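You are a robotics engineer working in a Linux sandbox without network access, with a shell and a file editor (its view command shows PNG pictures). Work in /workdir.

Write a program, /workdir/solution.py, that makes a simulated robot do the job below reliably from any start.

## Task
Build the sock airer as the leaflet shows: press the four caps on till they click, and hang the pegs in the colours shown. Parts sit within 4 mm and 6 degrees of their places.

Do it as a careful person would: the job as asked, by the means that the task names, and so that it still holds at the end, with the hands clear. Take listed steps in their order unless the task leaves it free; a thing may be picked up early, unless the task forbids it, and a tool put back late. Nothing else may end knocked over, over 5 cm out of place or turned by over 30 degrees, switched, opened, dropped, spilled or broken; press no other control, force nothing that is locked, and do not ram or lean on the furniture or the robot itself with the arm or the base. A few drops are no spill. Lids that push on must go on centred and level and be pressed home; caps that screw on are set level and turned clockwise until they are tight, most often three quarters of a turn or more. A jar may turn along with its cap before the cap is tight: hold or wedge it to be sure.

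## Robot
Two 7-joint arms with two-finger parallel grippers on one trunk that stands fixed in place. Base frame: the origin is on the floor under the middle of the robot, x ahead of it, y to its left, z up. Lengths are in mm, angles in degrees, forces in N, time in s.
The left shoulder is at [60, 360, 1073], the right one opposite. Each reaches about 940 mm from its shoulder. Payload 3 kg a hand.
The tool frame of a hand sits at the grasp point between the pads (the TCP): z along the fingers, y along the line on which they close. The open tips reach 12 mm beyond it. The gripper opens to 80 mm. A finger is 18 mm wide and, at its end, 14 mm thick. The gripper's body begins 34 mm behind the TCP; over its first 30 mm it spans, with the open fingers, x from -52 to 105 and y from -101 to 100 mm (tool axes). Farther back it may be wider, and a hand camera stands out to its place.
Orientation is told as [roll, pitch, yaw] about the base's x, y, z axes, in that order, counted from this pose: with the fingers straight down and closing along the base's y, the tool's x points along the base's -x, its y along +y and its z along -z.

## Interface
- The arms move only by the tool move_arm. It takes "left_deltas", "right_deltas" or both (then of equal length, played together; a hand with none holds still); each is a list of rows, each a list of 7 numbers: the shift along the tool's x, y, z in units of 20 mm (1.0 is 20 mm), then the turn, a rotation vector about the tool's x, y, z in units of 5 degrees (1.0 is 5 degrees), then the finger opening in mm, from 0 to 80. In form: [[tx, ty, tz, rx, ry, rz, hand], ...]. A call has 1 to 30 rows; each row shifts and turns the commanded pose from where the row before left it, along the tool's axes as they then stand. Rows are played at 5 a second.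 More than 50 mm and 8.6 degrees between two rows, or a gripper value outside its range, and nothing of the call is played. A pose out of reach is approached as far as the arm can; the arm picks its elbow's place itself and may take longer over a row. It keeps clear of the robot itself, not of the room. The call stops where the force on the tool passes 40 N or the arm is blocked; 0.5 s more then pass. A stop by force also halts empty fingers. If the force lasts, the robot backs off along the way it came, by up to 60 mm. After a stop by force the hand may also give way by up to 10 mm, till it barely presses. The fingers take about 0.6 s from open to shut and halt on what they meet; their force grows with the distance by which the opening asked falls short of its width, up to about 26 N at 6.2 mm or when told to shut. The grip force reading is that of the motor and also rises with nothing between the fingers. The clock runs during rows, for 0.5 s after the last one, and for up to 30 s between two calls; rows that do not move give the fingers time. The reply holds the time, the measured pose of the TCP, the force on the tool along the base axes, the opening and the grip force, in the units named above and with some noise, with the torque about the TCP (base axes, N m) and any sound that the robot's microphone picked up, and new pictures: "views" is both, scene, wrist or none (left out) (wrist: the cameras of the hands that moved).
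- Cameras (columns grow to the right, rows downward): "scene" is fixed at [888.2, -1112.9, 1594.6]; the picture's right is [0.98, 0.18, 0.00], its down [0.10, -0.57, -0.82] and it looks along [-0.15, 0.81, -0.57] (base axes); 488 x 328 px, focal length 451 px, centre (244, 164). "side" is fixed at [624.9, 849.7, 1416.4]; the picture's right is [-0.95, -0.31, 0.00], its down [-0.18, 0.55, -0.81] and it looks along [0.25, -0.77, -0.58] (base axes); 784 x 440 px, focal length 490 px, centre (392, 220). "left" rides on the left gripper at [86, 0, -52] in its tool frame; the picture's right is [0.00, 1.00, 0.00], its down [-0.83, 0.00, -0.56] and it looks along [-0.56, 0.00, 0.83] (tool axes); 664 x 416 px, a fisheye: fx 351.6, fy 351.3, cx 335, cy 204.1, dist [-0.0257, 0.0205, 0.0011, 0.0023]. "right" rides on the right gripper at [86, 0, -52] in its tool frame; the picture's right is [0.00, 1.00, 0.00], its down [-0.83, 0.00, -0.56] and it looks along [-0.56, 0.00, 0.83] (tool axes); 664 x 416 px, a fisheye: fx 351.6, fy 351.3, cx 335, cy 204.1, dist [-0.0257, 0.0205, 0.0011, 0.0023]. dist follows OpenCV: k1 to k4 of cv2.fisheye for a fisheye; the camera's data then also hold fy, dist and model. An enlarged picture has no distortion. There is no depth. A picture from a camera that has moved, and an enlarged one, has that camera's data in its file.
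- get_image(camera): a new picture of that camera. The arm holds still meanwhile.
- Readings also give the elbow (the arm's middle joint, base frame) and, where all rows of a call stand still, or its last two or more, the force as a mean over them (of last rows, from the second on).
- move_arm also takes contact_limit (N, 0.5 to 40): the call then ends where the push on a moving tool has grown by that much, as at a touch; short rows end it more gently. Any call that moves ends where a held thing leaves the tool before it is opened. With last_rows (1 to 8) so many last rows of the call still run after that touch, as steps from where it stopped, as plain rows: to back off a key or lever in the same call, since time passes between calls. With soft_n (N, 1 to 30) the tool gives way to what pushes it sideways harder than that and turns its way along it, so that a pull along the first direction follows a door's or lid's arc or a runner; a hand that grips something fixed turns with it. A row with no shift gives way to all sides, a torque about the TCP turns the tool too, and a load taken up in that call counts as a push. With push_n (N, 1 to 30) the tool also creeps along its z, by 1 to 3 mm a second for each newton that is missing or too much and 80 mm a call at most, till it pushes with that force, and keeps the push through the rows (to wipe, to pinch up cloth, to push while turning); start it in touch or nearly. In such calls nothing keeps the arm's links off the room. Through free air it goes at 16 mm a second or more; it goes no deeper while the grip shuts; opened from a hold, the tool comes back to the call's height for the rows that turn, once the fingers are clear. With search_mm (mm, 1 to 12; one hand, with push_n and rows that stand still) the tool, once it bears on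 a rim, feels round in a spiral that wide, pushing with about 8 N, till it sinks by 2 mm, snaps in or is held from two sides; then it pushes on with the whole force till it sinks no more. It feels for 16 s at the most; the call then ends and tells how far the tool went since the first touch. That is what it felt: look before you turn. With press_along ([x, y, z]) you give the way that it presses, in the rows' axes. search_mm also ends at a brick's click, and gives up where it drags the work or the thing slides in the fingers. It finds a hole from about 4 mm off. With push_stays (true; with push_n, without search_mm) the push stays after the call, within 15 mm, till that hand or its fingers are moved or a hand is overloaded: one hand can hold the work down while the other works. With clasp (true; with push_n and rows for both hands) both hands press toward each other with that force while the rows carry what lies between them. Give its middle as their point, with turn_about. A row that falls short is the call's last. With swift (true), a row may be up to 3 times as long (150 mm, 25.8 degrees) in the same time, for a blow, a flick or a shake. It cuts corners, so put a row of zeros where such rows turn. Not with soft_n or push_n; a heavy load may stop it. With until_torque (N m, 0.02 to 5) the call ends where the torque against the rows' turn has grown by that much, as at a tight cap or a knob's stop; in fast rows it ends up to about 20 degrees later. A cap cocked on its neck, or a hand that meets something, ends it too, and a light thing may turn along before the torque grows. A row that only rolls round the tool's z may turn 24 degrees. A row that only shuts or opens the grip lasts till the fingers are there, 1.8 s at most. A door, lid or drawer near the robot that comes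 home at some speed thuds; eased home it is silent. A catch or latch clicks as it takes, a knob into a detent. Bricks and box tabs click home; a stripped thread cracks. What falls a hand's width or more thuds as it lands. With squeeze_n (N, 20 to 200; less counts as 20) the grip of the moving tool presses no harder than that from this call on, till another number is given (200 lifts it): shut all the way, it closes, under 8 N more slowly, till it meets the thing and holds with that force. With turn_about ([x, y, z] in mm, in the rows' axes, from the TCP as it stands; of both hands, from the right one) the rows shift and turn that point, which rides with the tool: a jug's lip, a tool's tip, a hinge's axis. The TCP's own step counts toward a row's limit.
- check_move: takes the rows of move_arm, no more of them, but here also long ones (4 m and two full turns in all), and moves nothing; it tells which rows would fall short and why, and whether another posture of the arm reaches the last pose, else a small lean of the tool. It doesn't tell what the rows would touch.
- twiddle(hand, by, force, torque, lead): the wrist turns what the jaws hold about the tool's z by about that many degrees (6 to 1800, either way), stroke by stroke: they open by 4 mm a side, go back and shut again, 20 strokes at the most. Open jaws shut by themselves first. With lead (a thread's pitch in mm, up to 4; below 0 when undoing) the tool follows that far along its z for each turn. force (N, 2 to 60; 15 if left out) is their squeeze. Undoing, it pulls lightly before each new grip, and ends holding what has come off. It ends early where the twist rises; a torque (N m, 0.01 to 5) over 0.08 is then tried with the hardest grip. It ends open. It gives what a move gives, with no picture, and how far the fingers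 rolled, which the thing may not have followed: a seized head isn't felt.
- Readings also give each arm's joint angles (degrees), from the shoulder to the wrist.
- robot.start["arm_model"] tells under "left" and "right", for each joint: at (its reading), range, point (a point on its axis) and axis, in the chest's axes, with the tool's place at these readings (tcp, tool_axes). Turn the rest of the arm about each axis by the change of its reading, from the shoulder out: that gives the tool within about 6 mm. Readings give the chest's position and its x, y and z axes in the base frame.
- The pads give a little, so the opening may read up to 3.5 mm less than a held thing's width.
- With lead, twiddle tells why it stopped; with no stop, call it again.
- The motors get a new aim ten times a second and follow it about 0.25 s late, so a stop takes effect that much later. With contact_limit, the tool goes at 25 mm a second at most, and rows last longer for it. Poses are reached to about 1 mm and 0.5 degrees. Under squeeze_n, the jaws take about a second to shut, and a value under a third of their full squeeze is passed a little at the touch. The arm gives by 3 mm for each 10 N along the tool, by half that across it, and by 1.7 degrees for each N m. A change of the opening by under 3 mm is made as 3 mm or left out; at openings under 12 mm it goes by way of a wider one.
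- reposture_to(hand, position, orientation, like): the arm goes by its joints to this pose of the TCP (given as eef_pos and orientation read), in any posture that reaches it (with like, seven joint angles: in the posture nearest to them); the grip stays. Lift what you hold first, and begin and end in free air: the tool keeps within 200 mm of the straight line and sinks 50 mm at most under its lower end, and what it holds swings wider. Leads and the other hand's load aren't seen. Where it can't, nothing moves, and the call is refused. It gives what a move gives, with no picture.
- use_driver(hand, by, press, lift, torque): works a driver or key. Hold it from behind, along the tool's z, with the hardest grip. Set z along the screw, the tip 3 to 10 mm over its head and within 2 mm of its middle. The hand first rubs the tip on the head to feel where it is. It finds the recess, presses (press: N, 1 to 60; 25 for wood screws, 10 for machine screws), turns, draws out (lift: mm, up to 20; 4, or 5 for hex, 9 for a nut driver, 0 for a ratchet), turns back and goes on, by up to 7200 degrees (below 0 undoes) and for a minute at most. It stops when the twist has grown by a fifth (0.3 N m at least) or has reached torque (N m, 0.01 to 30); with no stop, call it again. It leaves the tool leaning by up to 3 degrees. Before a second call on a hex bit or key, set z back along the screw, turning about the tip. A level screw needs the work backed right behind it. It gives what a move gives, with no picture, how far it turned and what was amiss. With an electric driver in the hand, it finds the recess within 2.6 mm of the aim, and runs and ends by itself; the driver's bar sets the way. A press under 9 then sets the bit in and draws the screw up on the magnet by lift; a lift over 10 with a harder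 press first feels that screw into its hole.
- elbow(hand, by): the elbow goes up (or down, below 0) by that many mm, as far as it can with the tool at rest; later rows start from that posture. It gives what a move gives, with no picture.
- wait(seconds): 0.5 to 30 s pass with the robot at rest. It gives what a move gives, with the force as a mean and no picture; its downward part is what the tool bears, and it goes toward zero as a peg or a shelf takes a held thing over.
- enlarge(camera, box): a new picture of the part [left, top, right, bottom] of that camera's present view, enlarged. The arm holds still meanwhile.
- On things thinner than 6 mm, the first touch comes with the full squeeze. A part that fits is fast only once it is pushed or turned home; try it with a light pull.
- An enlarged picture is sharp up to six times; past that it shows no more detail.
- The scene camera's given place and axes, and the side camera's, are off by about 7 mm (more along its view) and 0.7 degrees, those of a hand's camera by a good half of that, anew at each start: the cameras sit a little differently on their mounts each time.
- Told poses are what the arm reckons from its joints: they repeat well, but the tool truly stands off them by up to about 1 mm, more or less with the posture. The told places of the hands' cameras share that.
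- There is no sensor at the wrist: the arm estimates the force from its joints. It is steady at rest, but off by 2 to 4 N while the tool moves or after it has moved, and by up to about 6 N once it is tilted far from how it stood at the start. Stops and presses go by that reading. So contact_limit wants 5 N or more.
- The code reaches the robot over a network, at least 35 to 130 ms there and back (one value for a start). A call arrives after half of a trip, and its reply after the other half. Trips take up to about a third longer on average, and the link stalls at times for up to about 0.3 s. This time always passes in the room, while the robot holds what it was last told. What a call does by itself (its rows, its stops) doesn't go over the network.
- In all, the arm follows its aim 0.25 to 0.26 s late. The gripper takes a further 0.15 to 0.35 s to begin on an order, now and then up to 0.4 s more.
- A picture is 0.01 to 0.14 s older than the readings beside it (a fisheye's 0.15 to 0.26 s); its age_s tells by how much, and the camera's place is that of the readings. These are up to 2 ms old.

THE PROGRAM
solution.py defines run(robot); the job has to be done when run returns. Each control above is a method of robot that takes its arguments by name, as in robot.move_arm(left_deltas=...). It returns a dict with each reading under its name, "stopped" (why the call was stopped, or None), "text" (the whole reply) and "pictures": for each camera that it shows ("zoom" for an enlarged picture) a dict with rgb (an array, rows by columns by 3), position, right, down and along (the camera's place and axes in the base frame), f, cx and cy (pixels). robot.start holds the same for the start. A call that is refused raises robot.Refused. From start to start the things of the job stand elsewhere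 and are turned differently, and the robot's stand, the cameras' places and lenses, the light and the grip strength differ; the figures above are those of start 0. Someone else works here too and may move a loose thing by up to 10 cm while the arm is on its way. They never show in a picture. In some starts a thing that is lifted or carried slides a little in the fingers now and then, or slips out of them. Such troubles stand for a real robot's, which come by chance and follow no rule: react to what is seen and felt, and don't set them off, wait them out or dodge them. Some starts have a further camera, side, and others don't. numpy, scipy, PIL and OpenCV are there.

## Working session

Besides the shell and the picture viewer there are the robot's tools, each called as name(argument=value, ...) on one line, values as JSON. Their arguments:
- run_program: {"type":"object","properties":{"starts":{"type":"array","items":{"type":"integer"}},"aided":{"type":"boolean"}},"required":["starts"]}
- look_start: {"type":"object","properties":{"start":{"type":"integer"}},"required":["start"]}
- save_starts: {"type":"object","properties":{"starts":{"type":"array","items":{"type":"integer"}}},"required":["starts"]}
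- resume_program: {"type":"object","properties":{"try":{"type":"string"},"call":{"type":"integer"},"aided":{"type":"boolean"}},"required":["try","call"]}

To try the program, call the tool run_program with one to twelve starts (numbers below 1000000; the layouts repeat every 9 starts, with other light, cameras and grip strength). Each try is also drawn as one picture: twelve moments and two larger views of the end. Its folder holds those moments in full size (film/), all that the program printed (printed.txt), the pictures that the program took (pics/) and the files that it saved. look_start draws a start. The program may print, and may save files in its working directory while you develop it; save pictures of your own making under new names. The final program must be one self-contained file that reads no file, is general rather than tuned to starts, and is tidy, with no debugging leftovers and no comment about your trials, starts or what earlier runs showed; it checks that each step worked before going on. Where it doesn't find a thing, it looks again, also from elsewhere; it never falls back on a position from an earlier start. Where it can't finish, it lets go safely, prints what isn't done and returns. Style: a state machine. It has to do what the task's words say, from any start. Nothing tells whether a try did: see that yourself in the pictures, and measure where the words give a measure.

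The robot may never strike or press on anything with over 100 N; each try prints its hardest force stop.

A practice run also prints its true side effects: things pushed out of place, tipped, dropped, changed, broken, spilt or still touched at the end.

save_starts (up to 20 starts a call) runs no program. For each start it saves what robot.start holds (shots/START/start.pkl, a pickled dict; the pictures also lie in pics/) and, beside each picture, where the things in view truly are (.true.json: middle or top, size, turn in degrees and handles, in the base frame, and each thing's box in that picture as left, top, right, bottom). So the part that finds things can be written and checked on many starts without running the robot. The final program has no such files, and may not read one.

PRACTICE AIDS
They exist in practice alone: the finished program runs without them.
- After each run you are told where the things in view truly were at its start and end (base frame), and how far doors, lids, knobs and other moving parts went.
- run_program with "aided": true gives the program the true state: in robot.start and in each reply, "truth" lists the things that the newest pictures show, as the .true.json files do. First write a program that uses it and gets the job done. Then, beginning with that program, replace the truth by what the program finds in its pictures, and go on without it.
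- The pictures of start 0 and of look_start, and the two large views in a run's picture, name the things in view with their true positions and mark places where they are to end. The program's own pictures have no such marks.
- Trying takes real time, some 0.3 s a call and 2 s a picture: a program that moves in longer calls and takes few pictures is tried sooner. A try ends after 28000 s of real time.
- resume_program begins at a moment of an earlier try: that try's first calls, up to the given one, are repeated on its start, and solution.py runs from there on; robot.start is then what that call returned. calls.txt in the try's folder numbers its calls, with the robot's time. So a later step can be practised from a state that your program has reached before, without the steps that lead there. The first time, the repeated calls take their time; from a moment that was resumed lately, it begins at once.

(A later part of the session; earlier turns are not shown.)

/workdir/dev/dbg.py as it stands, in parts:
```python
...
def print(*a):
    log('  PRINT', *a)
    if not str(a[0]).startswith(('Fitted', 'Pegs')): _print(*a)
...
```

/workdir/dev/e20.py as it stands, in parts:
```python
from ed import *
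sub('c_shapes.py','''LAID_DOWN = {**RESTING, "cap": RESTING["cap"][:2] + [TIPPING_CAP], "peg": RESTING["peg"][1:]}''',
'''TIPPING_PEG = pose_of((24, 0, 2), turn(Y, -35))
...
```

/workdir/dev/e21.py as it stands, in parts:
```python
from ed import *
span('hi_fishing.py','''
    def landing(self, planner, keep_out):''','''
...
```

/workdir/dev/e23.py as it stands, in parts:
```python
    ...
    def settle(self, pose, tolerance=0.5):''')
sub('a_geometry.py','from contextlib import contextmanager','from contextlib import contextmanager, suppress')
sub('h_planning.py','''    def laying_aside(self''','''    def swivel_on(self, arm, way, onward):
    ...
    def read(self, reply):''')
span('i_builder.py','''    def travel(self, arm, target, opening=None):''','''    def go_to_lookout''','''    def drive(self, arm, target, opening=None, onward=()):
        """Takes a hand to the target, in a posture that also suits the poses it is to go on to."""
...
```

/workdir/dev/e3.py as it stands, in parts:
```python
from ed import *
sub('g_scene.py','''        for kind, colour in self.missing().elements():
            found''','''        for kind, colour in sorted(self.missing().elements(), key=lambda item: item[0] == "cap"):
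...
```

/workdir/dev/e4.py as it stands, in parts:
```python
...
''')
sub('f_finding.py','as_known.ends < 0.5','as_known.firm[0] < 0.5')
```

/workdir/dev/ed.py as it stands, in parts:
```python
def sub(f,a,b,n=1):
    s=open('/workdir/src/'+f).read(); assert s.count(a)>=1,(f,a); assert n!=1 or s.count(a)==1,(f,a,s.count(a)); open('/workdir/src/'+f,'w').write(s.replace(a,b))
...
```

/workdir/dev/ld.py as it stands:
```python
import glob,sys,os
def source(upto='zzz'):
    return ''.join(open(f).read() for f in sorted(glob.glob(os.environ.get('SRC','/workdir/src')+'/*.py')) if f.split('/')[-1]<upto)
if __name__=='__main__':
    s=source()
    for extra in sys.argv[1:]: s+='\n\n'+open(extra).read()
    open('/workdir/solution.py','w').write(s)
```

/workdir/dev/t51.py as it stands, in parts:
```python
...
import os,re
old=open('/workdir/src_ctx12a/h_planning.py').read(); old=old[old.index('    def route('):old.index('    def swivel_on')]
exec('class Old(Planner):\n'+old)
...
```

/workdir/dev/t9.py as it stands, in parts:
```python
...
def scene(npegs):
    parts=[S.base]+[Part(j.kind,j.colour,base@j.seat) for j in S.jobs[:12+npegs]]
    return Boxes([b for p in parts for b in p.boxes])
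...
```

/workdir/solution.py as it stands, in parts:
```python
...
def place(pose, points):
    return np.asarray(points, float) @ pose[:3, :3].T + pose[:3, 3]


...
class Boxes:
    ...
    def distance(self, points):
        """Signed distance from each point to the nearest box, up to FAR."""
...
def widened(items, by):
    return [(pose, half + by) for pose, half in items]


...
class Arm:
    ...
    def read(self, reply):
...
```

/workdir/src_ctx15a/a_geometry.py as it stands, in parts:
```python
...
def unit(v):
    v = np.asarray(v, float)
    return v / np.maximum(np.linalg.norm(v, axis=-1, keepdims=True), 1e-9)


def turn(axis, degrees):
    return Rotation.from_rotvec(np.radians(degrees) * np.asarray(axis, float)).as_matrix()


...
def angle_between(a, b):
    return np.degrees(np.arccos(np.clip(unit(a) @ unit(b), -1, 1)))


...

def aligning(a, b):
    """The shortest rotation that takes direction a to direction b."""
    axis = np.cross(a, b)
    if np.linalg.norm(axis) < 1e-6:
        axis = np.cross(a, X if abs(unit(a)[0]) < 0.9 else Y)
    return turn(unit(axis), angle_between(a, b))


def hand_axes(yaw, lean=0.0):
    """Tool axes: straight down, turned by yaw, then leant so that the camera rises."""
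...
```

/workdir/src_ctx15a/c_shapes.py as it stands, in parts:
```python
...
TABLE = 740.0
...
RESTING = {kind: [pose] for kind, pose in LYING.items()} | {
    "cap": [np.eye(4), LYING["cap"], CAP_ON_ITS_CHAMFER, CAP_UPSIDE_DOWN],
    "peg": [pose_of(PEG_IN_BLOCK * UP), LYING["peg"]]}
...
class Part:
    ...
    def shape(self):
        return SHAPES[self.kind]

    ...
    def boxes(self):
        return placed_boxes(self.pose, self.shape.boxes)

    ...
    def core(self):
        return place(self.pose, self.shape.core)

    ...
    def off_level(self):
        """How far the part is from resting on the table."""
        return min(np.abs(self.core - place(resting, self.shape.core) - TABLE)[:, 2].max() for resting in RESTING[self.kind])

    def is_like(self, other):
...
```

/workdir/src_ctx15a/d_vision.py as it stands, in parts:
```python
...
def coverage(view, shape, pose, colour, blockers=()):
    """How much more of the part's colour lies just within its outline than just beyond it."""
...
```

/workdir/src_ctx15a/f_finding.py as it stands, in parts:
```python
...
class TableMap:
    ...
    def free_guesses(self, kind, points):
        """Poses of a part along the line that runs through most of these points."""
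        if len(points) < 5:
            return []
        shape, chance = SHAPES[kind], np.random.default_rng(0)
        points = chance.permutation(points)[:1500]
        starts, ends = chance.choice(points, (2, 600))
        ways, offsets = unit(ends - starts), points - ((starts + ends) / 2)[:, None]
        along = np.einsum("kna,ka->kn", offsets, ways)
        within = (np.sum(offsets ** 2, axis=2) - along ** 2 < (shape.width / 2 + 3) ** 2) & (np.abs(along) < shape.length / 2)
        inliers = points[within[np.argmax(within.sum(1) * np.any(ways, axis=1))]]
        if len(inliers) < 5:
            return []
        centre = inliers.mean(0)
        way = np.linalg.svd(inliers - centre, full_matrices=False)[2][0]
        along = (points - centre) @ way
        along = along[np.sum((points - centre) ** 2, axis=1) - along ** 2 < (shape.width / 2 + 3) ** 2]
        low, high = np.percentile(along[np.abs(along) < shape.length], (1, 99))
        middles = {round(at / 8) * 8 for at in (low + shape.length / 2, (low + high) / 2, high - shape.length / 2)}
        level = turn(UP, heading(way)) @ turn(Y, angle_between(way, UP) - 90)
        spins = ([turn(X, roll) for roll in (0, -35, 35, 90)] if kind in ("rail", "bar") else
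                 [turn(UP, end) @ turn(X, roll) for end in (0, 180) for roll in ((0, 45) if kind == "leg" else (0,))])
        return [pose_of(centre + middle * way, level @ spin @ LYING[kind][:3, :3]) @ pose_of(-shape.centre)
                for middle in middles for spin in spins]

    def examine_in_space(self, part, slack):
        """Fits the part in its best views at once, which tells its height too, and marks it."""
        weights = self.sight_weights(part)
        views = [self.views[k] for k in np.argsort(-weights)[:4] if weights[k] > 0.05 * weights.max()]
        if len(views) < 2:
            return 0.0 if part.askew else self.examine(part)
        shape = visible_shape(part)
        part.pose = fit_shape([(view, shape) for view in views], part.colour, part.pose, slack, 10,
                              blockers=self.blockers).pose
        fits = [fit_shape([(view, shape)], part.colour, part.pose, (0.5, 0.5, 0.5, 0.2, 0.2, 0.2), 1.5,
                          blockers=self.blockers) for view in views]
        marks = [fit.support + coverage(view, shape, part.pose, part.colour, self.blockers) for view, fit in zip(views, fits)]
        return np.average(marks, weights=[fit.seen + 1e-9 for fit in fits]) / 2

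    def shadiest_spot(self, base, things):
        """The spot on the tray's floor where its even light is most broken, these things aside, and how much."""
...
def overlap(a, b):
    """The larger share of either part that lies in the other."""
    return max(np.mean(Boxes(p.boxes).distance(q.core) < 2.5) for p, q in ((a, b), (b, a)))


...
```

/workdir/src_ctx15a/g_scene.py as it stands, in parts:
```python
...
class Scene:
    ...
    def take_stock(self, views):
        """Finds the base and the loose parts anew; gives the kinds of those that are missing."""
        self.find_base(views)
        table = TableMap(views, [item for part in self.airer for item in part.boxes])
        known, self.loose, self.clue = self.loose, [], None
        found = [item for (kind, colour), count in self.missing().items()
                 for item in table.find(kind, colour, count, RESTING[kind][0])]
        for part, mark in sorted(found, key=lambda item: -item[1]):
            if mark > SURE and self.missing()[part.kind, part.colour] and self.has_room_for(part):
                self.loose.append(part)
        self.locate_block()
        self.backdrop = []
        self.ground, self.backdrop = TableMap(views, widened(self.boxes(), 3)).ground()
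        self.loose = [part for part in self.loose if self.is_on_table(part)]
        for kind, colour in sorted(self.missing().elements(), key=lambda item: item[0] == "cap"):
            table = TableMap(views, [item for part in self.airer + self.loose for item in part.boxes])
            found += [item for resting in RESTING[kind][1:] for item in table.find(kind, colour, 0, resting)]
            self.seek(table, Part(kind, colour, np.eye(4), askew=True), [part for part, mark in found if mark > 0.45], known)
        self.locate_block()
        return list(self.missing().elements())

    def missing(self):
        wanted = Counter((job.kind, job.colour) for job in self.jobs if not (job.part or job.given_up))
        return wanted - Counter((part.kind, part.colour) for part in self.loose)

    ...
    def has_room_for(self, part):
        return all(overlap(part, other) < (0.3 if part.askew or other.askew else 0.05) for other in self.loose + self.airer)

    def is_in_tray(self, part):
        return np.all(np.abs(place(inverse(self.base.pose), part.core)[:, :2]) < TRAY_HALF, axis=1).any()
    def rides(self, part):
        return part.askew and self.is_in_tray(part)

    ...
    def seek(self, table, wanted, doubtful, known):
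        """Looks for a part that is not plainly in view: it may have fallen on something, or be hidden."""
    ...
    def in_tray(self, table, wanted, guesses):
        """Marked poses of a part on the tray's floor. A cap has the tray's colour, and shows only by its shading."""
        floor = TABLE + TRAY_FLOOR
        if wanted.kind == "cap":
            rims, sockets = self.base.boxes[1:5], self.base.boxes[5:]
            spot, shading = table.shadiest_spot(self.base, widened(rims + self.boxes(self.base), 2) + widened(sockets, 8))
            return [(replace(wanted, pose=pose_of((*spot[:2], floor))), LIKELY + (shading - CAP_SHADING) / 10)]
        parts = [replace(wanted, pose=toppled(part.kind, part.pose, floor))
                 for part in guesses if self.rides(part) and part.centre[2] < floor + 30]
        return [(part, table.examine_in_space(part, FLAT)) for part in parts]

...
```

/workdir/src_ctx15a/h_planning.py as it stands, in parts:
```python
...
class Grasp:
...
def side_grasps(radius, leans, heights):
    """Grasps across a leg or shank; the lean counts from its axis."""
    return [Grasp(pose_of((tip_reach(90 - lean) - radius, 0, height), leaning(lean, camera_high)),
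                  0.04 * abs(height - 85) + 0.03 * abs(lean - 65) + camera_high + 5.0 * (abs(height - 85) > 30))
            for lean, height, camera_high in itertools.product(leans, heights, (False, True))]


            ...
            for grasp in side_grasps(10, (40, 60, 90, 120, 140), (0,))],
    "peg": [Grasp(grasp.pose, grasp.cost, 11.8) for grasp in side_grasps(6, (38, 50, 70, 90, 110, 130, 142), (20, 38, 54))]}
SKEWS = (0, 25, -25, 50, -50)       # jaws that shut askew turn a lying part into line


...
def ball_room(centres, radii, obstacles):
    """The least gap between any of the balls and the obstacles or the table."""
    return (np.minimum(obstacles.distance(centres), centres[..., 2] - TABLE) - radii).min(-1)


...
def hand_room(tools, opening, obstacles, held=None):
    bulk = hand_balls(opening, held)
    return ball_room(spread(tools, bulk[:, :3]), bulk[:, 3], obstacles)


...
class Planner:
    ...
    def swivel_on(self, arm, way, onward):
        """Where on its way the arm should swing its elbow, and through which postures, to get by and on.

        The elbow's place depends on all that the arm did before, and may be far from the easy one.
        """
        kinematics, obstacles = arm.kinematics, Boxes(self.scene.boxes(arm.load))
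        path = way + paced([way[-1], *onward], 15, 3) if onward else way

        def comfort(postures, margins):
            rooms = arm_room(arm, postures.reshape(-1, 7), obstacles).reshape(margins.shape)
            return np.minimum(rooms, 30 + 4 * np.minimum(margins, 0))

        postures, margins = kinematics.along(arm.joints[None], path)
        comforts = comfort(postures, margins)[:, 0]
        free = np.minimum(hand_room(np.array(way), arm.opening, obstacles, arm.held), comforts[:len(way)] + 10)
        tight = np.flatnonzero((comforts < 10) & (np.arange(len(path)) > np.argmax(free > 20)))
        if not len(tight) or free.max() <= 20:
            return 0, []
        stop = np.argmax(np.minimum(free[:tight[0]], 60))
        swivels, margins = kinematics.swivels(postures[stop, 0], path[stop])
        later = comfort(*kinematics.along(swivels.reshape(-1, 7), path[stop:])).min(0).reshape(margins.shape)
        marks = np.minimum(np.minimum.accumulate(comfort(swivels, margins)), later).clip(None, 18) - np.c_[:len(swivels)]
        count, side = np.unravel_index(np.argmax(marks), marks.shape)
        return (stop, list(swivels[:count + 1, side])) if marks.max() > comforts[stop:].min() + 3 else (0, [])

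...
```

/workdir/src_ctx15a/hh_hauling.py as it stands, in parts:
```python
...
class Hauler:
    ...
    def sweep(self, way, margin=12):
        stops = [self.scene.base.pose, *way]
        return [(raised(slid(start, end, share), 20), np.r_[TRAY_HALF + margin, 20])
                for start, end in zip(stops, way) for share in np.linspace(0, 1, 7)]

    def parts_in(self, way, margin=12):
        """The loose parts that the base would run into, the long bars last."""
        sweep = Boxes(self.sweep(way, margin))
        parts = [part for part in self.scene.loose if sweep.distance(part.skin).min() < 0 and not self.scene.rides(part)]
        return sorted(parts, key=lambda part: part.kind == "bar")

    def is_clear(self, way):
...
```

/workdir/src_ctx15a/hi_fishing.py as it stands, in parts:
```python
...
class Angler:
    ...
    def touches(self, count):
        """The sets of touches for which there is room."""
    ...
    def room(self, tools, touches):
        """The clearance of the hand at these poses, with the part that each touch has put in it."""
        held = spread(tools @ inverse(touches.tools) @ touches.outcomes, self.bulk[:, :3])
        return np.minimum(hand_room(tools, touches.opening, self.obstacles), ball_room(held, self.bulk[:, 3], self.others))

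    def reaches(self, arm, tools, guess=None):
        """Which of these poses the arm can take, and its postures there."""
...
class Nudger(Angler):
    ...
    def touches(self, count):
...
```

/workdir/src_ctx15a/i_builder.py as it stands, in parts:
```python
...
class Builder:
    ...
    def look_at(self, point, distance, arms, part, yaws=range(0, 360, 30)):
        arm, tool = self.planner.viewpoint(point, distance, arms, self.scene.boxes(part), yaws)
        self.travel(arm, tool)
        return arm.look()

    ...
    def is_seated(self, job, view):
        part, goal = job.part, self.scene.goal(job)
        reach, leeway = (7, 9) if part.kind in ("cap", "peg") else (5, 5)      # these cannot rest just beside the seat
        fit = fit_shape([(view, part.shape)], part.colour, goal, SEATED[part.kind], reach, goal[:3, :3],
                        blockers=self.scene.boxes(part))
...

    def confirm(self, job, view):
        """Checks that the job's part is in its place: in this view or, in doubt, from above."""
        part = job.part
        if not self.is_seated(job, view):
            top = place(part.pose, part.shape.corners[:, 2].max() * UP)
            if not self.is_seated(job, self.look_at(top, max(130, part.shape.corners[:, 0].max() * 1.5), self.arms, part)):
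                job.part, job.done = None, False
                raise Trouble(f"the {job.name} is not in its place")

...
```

```bash
cd /workdir/dev; cat > /tmp/e.py <<'EOF'
from ed import *
sub('c_shapes.py','''        return min(np.abs(self.core - place(resting, self.shape.core) - TABLE)[:, 2].max() for resting in RESTING[self.kind])
''','''        heights = self.core[:, 2] - TABLE
        return min(np.abs(heights - place(resting, self.shape.core)[:, 2]).max() for resting in RESTING[self.kind])
''')
sub('f_finding.py','''        within = (np.sum(offsets ** 2, axis=2) - along ** 2 < (shape.width / 2 + 3) ** 2) & (np.abs(along) < shape.length / 2)
''','''        girth = (shape.width / 2 + 3) ** 2
        within = (np.sum(offsets ** 2, axis=2) - along ** 2 < girth) & (np.abs(along) < shape.length / 2)
''')
sub('f_finding.py','''- along ** 2 < (shape.width / 2 + 3) ** 2]''','''- along ** 2 < girth]''')
sub('f_finding.py','''        marks = [fit.support + coverage(view, shape, part.pose, part.colour, self.blockers) for view, fit in zip(views, fits)]
''','''        marks = [fit.support + coverage(view, shape, part.pose, part.colour, self.blockers)
                 for view, fit in zip(views, fits)]
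''')
sub('g_scene.py','''        for kind, colour in sorted(self.missing().elements(), key=lambda item: item[0] == "cap"):
''','''        for kind, colour in sorted(self.missing().elements(), key=lambda item: item[0] == "cap"):
''')
sub('g_scene.py','''            self.seek(table, Part(kind, colour, np.eye(4), askew=True), [part for part, mark in found if mark > 0.45], known)
''','''            doubtful = [part for part, mark in found if mark > 0.45]
            self.seek(table, Part(kind, colour, np.eye(4), askew=True), doubtful, known)
''')
sub('g_scene.py','''        return all(overlap(part, other) < (0.3 if part.askew or other.askew else 0.05) for other in self.loose + self.airer)
''','''        return all(overlap(part, other) < (0.3 if part.askew or other.askew else 0.05)
                   for other in self.loose + self.airer)
''')
sub('g_scene.py','''            spot, shading = table.shadiest_spot(self.base, widened(rims + self.boxes(self.base), 2) + widened(sockets, 8))
''','''            things = widened(rims + self.boxes(self.base), 2) + widened(sockets, 8)
            spot, shading = table.shadiest_spot(self.base, things)
''')
sub('h_planning.py','''    "peg": [Grasp(grasp.pose, grasp.cost, 11.8) for grasp in side_grasps(6, (38, 50, 70, 90, 110, 130, 142), (20, 38, 54))]}
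''','''    "peg": [Grasp(grasp.pose, grasp.cost, 11.8)
            for grasp in side_grasps(6, (38, 50, 70, 90, 110, 130, 142), (20, 38, 54))]}
''')
sub('h_planning.py','''        marks = np.minimum(np.minimum.accumulate(comfort(swivels, margins)), later).clip(None, 18) - np.c_[:len(swivels)]
''','''        meanwhile = np.minimum.accumulate(comfort(swivels, margins))
        marks = np.minimum(meanwhile, later).clip(None, 18) - np.c_[:len(swivels)]
''')
sub('hh_hauling.py','''        parts = [part for part in self.scene.loose if sweep.distance(part.skin).min() < 0 and not self.scene.rides(part)]
''','''        parts = [part for part in self.scene.loose
                 if sweep.distance(part.skin).min() < 0 and not self.scene.rides(part)]
''')
sub('hi_fishing.py','''        return np.minimum(hand_room(tools, touches.opening, self.obstacles), ball_room(held, self.bulk[:, 3], self.others))
''','''        return np.minimum(hand_room(tools, touches.opening, self.obstacles),
                          ball_room(held, self.bulk[:, 3], self.others))
''')
sub('i_builder.py','''            if not self.is_seated(job, self.look_at(top, max(130, part.shape.corners[:, 0].max() * 1.5), self.arms, part)):
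''','''            distance = max(130, 1.5 * part.shape.corners[:, 0].max())
            if not self.is_seated(job, self.look_at(top, distance, self.arms, part)):
''')
EOF
PYTHONPATH=.:$PYTHONPATH python3 /tmp/e.py; python3 ld.py; cd ..; awk 'length>120 {print FILENAME": "FNR": "length}' solution.py; cat src/b_kinematics.py src/d_vision.py; python3 - <<'EOF'
import ast,re
s=open('/workdir/solution.py').read()
t=ast.parse(s)
names=set()
for n in ast.walk(t):
    if isinstance(n,(ast.FunctionDef,ast.ClassDef)): names.add(n.name)
for n in t.body:
    if isinstance(n,ast.Assign):
        for x in ast.walk(n.targets[0]):
            if isinstance(x,ast.Name): names.add(x.id)
for k in sorted(names):
    if len(re.findall(r'\b'+k+r'\b',s))<2 and k.upper() not in s: print('unused',k)
print(re.findall(r'\n\n\n\n+',s).__len__(), 'triple blanks')
EOF
```

```text
# --------------------------------------------------------------------------
# The arm's kinematics and bulk
# --------------------------------------------------------------------------

TIP = 12.1            # how far the finger tips reach beyond the TCP
FINGER_HALF = 9.0     # half of a finger's width
REST_POSTURE = np.array([0.0, 30.0, 0.0, 120.0, 0.0, 40.0, 0.0])
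ELBOW_BEND = 46.0     # least bend of the elbow; straighter, the arm sticks
SWIVEL_STEP = 22.0    # of all joints together; the tool hardly stirs in so short a step


def balls(points, radius):
    return np.c_[points, np.full(len(points), radius)]


def finger_balls(opening):
    tips = grid((-7, 0, 7), (2, 7, 12.4), (10.1, 4, -3))
    shanks = grid((-6, 6), (5, 16), (-14,)), grid((-6, 6), (8, 22), (-27,))
    one = np.vstack([balls(tips, 2), balls(shanks[0], 5), balls(shanks[1], 6)])
    one[:, 1] += opening / 2
    return np.vstack([one, one * (1, -1, 1, 1)])


PALM_BALLS = np.vstack([
    balls(grid((-9, 9), np.linspace(-88, 88, 9), (-48,)), 14),
    balls(grid((0,), np.linspace(-72, 72, 5), (-78,)), 32),
    balls(grid((-38,), (-14, 14), (-58, -78, -98)), 15),
    [(92, 0, -62, 21), (70, 0, -82, 11), (50, 0, -96, 11)],
    balls(grid((0,), (0,), (-130, -170, -210, -245)), 52),
    balls(grid((0,), (-60, 60), (-122,)), 30)])


def hand_boxes(opening):
    """What the hand hides from its own camera, in the tool frame."""
    items = [box((-32, 32), (-102, 102), (-105, -38)), box((-18, 18), (-102, 102), (-40, -33))]
    for side in (1, -1):
        inner = opening / 2
        items.append(box((-9.5, 9.5), (side * inner, side * (inner + 14.5)), (-10, 9.5)))
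        items.append(box((-11, 11), (side * (inner + 6), side * (inner + 28)), (-36, -6)))
    return items


class Kinematics:
    """Forward and inverse kinematics of one arm, for many poses at a time."""

    def __init__(self, model, chest, inward):
        self.at = np.array(model["at"], float)
        self.low, self.high = np.array(model["range"], float).T
        self.points = place(chest, model["point"])
        self.axes = unit(np.array(model["axis"]) @ chest[:3, :3].T)
        axes = Rotation.from_matrix(np.array(model["tool_axes"]).T).as_matrix()
        self.tool = chest @ pose_of(model["tcp"], axes)
        self.shoulder = self.points[0]
        self.link_balls = self._link_balls(inward)

    def _link_balls(self, inward):
        """Balls round the forearm and wrist; the forearm's strut lies on the inner side."""
        wrist, back = self.points[5], unit(self.points[3] - self.points[5])
        along = self.axes[4] * np.sign(self.axes[4] @ back)
        strut = self.axes[5] * np.sign(self.axes[5] @ self.axes[3]) * inward
        spots = [(0, -5, 58), (0, 35, 58), (0, 75, 55), (55, 85, 42), (110, 80, 40), (165, 55, 52),
                 (215, 10, 62), (280, 0, 62), (345, 0, 62)]
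        items = [(*(wrist + a * along + b * strut), r) for a, b, r in spots]
        return np.array(items + [(*(self.points[3] + b * strut), 68) for b in (-50, 50)])

    def links(self, joints):
        """The motion of each link from the model's posture: (7, n, 4, 4)."""
        motion, result = np.broadcast_to(np.eye(4), (len(joints), 4, 4)), []
        for point, axis, angle in zip(self.points, self.axes, np.radians(joints - self.at).T):
            cross = np.cross(np.eye(3), axis)
            step = np.tile(np.eye(4), (len(joints), 1, 1))
            step[:, :3, :3] += (np.sin(angle)[:, None, None] * cross
                                + (1 - np.cos(angle))[:, None, None] * (cross @ cross))
            step[:, :3, 3] = point - step[:, :3, :3] @ point
            motion = motion @ step
            result.append(motion)
        return np.array(result)

    def _linearised(self, joints, poses):
        links = self.links(joints)
        tool = links[-1] @ self.tool
        axes = np.einsum("jnab,jb->nja", links[:, :, :3, :3], self.axes)
        points = np.einsum("jnab,jb->nja", links[:, :, :3, :3], self.points)
        points += links[:, :, :3, 3].transpose(1, 0, 2)
        jacobian = np.concatenate([np.cross(axes, tool[:, None, :3, 3] - points) / 400, axes], 2)
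        turns = Rotation.from_matrix(poses[:, :3, :3] @ tool[:, :3, :3].transpose(0, 2, 1)).as_rotvec()
        return jacobian.transpose(0, 2, 1), np.c_[(poses[:, :3, 3] - tool[:, :3, 3]) / 400, turns]

    def first_guess(self, poses):
        joints = np.tile(self.at, (len(poses), 1))
        joints[:, :6] = (0, 35, 0, 95, 0, 50)
        offset = poses[:, :3, 3] - self.shoulder
        joints[:, 0] = np.degrees(np.arctan2(offset[:, 1], offset[:, 0])) * np.sign(self.axes[0][2])
        links = self.links(joints)
        change = (links[-1] @ self.tool)[:, :3, :3].transpose(0, 2, 1) @ poses[:, :3, :3]
        roll = np.degrees(np.arctan2(change[:, 1, 0] - change[:, 0, 1], change[:, 0, 0] + change[:, 1, 1]))
        middle = (self.low[6] + self.high[6]) / 2
        roll *= np.sign(self.axes[6] @ self.tool[:3, 2])
        joints[:, 6] = middle + wrapped(joints[:, 6] + roll - middle)
        return joints

    def solve(self, poses, guess=None, rounds=30, easing=0.4):
        """Easy postures for these poses, and their margins in degrees."""
        poses = np.asarray(poses)
        joints = self.first_guess(poses) if guess is None else np.array(guess, float)
        for _ in range(rounds):
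            jacobian, error = self._linearised(joints, poses)
            pull = -easing * np.radians(joints - REST_POSTURE)
            rest = error - np.einsum("nab,nb->na", jacobian, pull)
            gram = jacobian @ jacobian.transpose(0, 2, 1) + 1e-4 * np.eye(6)
            step = pull + np.einsum("nab,na->nb", jacobian, np.linalg.solve(gram, rest[..., None])[..., 0])
            joints += np.degrees(step / np.maximum(1, np.abs(step).max(1, keepdims=True) / 0.35))
            joints[:, 3] = np.maximum(joints[:, 3], ELBOW_BEND - 10)
        margins = np.minimum(joints - self.low, self.high - joints).min(1) - 8
        margins = np.minimum(margins, joints[:, 3] - ELBOW_BEND)
        missed = np.linalg.norm(self._linearised(joints, poses)[1], axis=1) > 0.02
        return joints, np.where(missed, -90.0, margins)

    def along(self, starts, path):
        """The postures and margins on a path from each start: the arm turns its joints no more than it must."""
        steps = [(starts, None)]
        for pose in path:
            steps.append(self.solve([pose] * len(starts), steps[-1][0], 2, easing=0))
        return tuple(map(np.array, zip(*steps[1:])))

    def swivels(self, joints, pose):
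        """Postures and margins at this pose, with the elbow swung step by step to one side, and to the other."""
        poses, steps, ways = np.array([pose, pose]), [(np.array([joints, joints]), None)], np.outer((1, -1), np.ones(7))
        for _ in range(6):
            idle = np.linalg.svd(self._linearised(steps[-1][0], poses)[0])[2][:, -1]
            ways = idle * np.sign(np.sum(idle * ways, axis=1, keepdims=True))
            steps.append(self.solve(poses, steps[-1][0] + SWIVEL_STEP * ways, 3, easing=0))
        return tuple(map(np.array, zip(*steps[1:])))

    def arm_balls(self, joints):
        """Centres of the forearm's balls in these postures: (n, balls, 3)."""
        forearm = self.links(joints)[4]
        return self.link_balls[:, :3] @ forearm[:, :3, :3].transpose(0, 2, 1) + forearm[:, None, :3, 3]


# --------------------------------------------------------------------------
# Pictures, and fitting shapes to their edges
# --------------------------------------------------------------------------

def tones(rgb):
    """log(R/G), log(B/G) and log brightness: shade changes only the last."""
    logs = np.log(np.maximum(rgb, 0) + 2)
    return np.stack([logs[..., 0] - logs[..., 1], logs[..., 2] - logs[..., 1], logs[..., 1]], -1)


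def likeness(tone, colour):
    """Near 1 where the tone (less the table's) has that colour, near 0 elsewhere."""
    red, blue, spread = COLOURS[colour]
    off = np.hypot(tone[..., 0] - red, tone[..., 1] - blue) / spread
    return 1 / (1 + off ** 4)


class Lens:
    """Maps points to pixels for a camera at a pose (x right, y down, z ahead)."""

    def __init__(self, picture, pose):
        self.pose, self.eye = pose, pose[:3, 3]
        self.size = np.array(picture["rgb"].shape[1::-1])
        self.focus = np.array([picture["f"], picture.get("fy", picture["f"])])
        self.centre = np.array([picture["cx"], picture["cy"]]) - 0.5
        self.bend = picture["dist"] if picture.get("model") == "fisheye" else None

    def depth(self, points):
        return (points - self.eye) @ self.pose[:3, 2]

    def pixels(self, points):
        local = (np.asarray(points, float) - self.eye) @ self.pose[:3, :3]
        if self.bend is None:
            return self.centre + self.focus * local[..., :2] / np.maximum(local[..., 2:], 1.0)
        side = np.linalg.norm(local[..., :2], axis=-1, keepdims=True) + 1e-9
        angle = np.minimum(np.arctan2(side, local[..., 2:]), 1.5)
        angle = angle * (1 + sum(k * angle ** (2 * i + 2) for i, k in enumerate(self.bend)))
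        return self.centre + self.focus * local[..., :2] * angle / side

    def rays(self, pixels):
        flat = (np.asarray(pixels, float) - self.centre) / self.focus
        if self.bend is not None:
            bent = np.linalg.norm(flat, axis=-1, keepdims=True) + 1e-9
            angle = bent
            for _ in range(6):
                angle = bent / (1 + sum(k * angle ** (2 * i + 2) for i, k in enumerate(self.bend)))
            flat = flat * np.tan(angle) / bent
        return unit(np.concatenate([flat, np.ones_like(flat[..., :1])], -1) @ self.pose[:3, :3].T)

    def on_level(self, pixels, z):
        rays = self.rays(pixels)
        return self.eye + rays * (z - self.eye[2]) / np.minimum(rays[..., 2:], -1e-6)

    def frames(self, pixels, margin=0.0):
        return np.all((pixels >= margin) & (pixels <= self.size - 1 - margin), axis=-1)


class View(Lens):
    """A picture with its camera, the table's tone in it, and the hand that is in the way."""

    def __init__(self, picture, pose, table_tone, hand=()):
        super().__init__(picture, pose)
        self.rgb = picture["rgb"].astype(np.float32)
        self.table_tone, self.hand = table_tone, list(hand)

    def sample(self, pixels, image=None):
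        pixels = np.asarray(pixels, np.float32)
        rows = pixels.reshape(len(pixels), -1, 2)
        image = self.rgb if image is None else image
        values = cv2.remap(image, rows[..., 0], rows[..., 1], cv2.INTER_LINEAR, borderMode=cv2.BORDER_REPLICATE)
        return values.reshape(pixels.shape[:-1] + image.shape[2:])

    def tone_image(self, blur=1.0):
        return tones(cv2.GaussianBlur(self.rgb, (0, 0), blur)) - self.table_tone.astype(np.float32)


@dataclass
class Fit:
    pose: np.ndarray
    support: float = 0.0     # the share of the visible edge points that lie on an edge
    seen: int = 0            # how many edge points were visible
    firm: tuple = (0,) * 6   # for each shift and turn, the support among the points that fix it

    def good(self, support=0.55, seen=25):
        return self.support >= support and self.seen >= seen


def outline(view, shape, pose, spacing=4.0):
    """Points of the shape on its outline in this view, and the outward ways in the picture."""
    hulls, points, normals = [], [np.zeros((0, 3))], [np.zeros((0, 2))]
    for solid in shape.solids:
        world = place(pose, solid)
        if view.depth(world).min() < 8:
            continue
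        pixels = view.pixels(world)
        order = cv2.convexHull(pixels.astype(np.float32), returnPoints=False)[:, 0]
        if len(order) < 3:
            continue
        loop = np.r_[order, order[:1]]
        steps = np.diff(pixels[loop], axis=0)
        lengths = np.linalg.norm(steps, axis=1) + 1e-9
        run = np.r_[0, np.cumsum(lengths)]
        at = np.arange(spacing / 2, run[-1], max(spacing, run[-1] / 250))
        index = np.searchsorted(run, at) - 1
        share = ((at - run[index]) / lengths[index])[:, None]
        points.append(solid[loop[index]] * (1 - share) + solid[loop[index + 1]] * share)
        out = unit(steps)[:, ::-1] * (1, -1)
        out *= np.sign(np.sum(out * (pixels[order] - pixels[order].mean(0)), axis=1, keepdims=True))
        normals.append(out[index])
        hulls.append((out, np.sum(out * pixels[order], axis=1)))
    points, normals = np.vstack(points), np.vstack(normals)
    beyond = view.pixels(place(pose, points)) + 1.5 * normals
    free = np.ones(len(points), bool)
    for out, limits in hulls:
        free &= np.any(beyond @ out.T > limits, axis=1)
    return points[free], normals[free]


def edge_points(view, shape, pose, blockers):
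    """The shape's visible edge points, their outward ways, and which of them are creases."""
    points, normals = outline(view, shape, pose)
    creases = shape.creases
    at = place(pose, creases[:, :3])
    facing = np.sum(unit(view.eye - at) * (creases[:, 6:] @ pose[:3, :3].T), axis=1) > 0.2
    creases, at = creases[facing], at[facing]
    tangents = np.cross(creases[:, 3:6], creases[:, 6:]) @ pose[:3, :3].T
    across = unit(view.pixels(at + 0.1 * tangents) - view.pixels(at))[:, ::-1] * (1, -1)
    outward = view.pixels(at + 0.1 * creases[:, 3:6] @ pose[:3, :3].T) - view.pixels(at)
    across *= np.sign(np.sum(across * outward, axis=1, keepdims=True))
    is_crease = np.r_[np.zeros(len(points), bool), np.ones(len(creases), bool)]
    points, normals = np.vstack([points, creases[:, :3]]), np.vstack([normals, across])
    world = place(pose, points)
    visible = view.frames(view.pixels(world), 6) & (view.depth(world) > 8)
    visible[visible] = ~blockers.hide(view.eye, world[visible], 1.0)
    return points[visible], normals[visible], is_crease[visible]


def edge_candidates(view, pixels, normals, is_crease, colour, reach):
    """Along each normal: the places of edges, and how well each suits the part's edge."""
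    steps = np.arange(-reach - 6, reach + 7)
    line = pixels[:, None] + steps[:, None] * normals[:, None]
    tangents = (normals[:, ::-1] * (1, -1))[:, None]
    profile = np.mean([view.sample(line + s * tangents) for s in (-2.4, -1.2, 0, 1.2, 2.4)], axis=0)
    smooth = cv2.GaussianBlur(profile, (7, 1), 1.0)
    slope = np.linalg.norm(np.gradient(smooth, axis=1), axis=2)
    means = tones(cv2.blur(profile, (3, 1))) - view.table_tone
    inside, outside = np.roll(means, 3, axis=1), np.roll(means, -3, axis=1)
    darker = np.clip((inside[..., 2] - outside[..., 2]) / 0.3, 0, 1)
    contrast = np.clip(np.linalg.norm(inside - outside, axis=2) / 0.25, 0, 1)
    if colour is None:
        suits = darker
    else:
        own, other = likeness(inside, colour), likeness(outside, colour)
        change = np.clip(own - other, 0, 1)
        suits = np.where(is_crease[:, None], own * np.maximum(darker, 0.6 * change),
                         np.maximum(change * contrast, 0.3 * own * contrast))
    left, right = np.roll(slope, 1, axis=1), np.roll(slope, -1, axis=1)
    peak = (slope >= left) & (slope > right) & (np.abs(steps) <= reach) & view.frames(line, 3)
    strongest = cv2.dilate(slope, np.ones((1, 9), np.uint8))
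    suits = suits * peak * (slope / (strongest + 1e-6)) ** 2 * slope / (slope + 0.02 * smooth.mean(2) + 0.3)
    return steps + 0.5 * (left - right) / np.minimum(left - 2 * slope + right, -1e-6) * peak, suits


def fit_shape(sights, colour, pose, slack, reach=5.0, frame=np.eye(3), pivot=None, blockers=()):
    """Moves a part from its guessed pose till its edges lie on those of the pictures.

    sights are pairs of a view and a shape; slack says how far the part may shift along
    and turn about the axes of frame; reach is how far an edge is sought.
    """
    pivot = place(pose, sights[0][1].centre) if pivot is None else pivot
    slack = np.asarray(slack, float)

    def moved(change):
        axes = Rotation.from_rotvec(frame @ np.radians(change[3:] * slack[3:])).as_matrix()
        return pose_of(pivot + frame @ (change[:3] * slack[:3]) - axes @ pivot, axes) @ pose

    change, result = np.zeros(6), Fit(pose)
    for span in np.geomspace(reach, 0.7, 7):
        now, rows = moved(change), []
        nudged = [moved(change + 1e-3 * e) for e in np.eye(6)]
        for view, shape in sights:
            points, normals, is_crease = edge_points(view, shape, now, Boxes(view.hand + list(blockers)))
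            if not len(points):
                continue
            pixels = view.pixels(place(now, points))
            scale = view.focus[0] / view.depth(place(now, points))
            window = np.maximum(span * scale, 2.5)
            places, suits = edge_candidates(view, pixels, normals, is_crease, colour, int(min(window.max(), 90)))
            best = np.argmax(suits * np.exp(-(places / window[:, None]) ** 2), axis=1)
            pick = np.arange(len(points)), best
            slopes = [np.sum((view.pixels(place(p, points)) - pixels) * normals, axis=1) * 1e3 for p in nudged]
            unit_error = np.maximum(0.25 * span * scale, 0.6)
            rows.append(np.c_[np.c_[np.array(slopes).T, places[pick]] / unit_error[:, None], suits[pick]])
        if sum(len(r) for r in rows) < 8:
            return Fit(pose)
        rows = np.vstack(rows)
        slopes, offsets, suits = rows[:, :6], rows[:, 6], rows[:, 7]
        step = np.zeros(6)
        for width in (4.0, 2.0, 1.5, 1.0, 1.0):
            weights = suits / (1 + ((offsets - slopes @ step) / width) ** 2) ** 2
            step = np.linalg.solve((slopes.T * weights) @ slopes + np.eye(6), (slopes.T * weights) @ offsets - change)
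        change = change + step
        hits = (np.abs(offsets - slopes @ step) < 2.2) & (suits > 0.08)
        telling = slopes ** 4 + 1e-9
        result = Fit(moved(change), hits.mean(), len(hits), hits @ telling / telling.sum(0))
    return result


def coverage(view, shape, pose, colour, blockers=()):
    """How much more of the part's colour lies just within its outline than just beyond it."""
    points, normals, is_crease = edge_points(view, shape, pose, Boxes(view.hand + list(blockers)))
    world, normals = place(pose, points[~is_crease]), normals[~is_crease]
    if len(world) < 5:
        return 0.0
    pixels, step = view.pixels(world), normals * (view.focus[0] / view.depth(world))[:, None]
    inside, outside = (likeness(tones(np.mean([view.sample(pixels + mm * step) for mm in band], axis=0))
                                - view.table_tone, colour) for band in ((-3, -4, -5), (3, 4, 5)))
    return float(np.mean(np.maximum(inside - outside, 0)))
unused __post_init__
unused aligning
0 triple blanks
```

```bash
cd /workdir/dev; grep -n "aligning" *.py | head -3; cat > /tmp/e.py <<'EOF'
from ed import *
sub('a_geometry.py','''def aligning(a, b):
    """The shortest rotation that takes direction a to direction b."""
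    axis = np.cross(a, b)
    if np.linalg.norm(axis) < 1e-6:
        axis = np.cross(a, X if abs(unit(a)[0]) < 0.9 else Y)
    return turn(unit(axis), angle_between(a, b))


''','')
EOF
PYTHONPATH=.:$PYTHONPATH python3 /tmp/e.py; python3 ld.py; cd ..; python3 -c "import solution; print('ok')"; tail -5 solution.py; wc -l solution.py; export OMP_NUM_THREADS=1; cd dev; timeout 200 python3 sb.py 030_300:561 033_400:135; cd ..; rm -rf src_ctx15a; cp -r src src_ctx15a
```

```text
ok
        return State.DONE


def run(robot):
    Builder(robot).run()
3081 solution.py
030_300 561 v4 7s p0.85  clue [peg* [  23 -167   17] e1 m0.88]
033_400 135 v4 23s b0.65 c0.81 l0.84 p0.78 r0.92  clue [leg* [ -62 -166   35] e2 m0.96]
```

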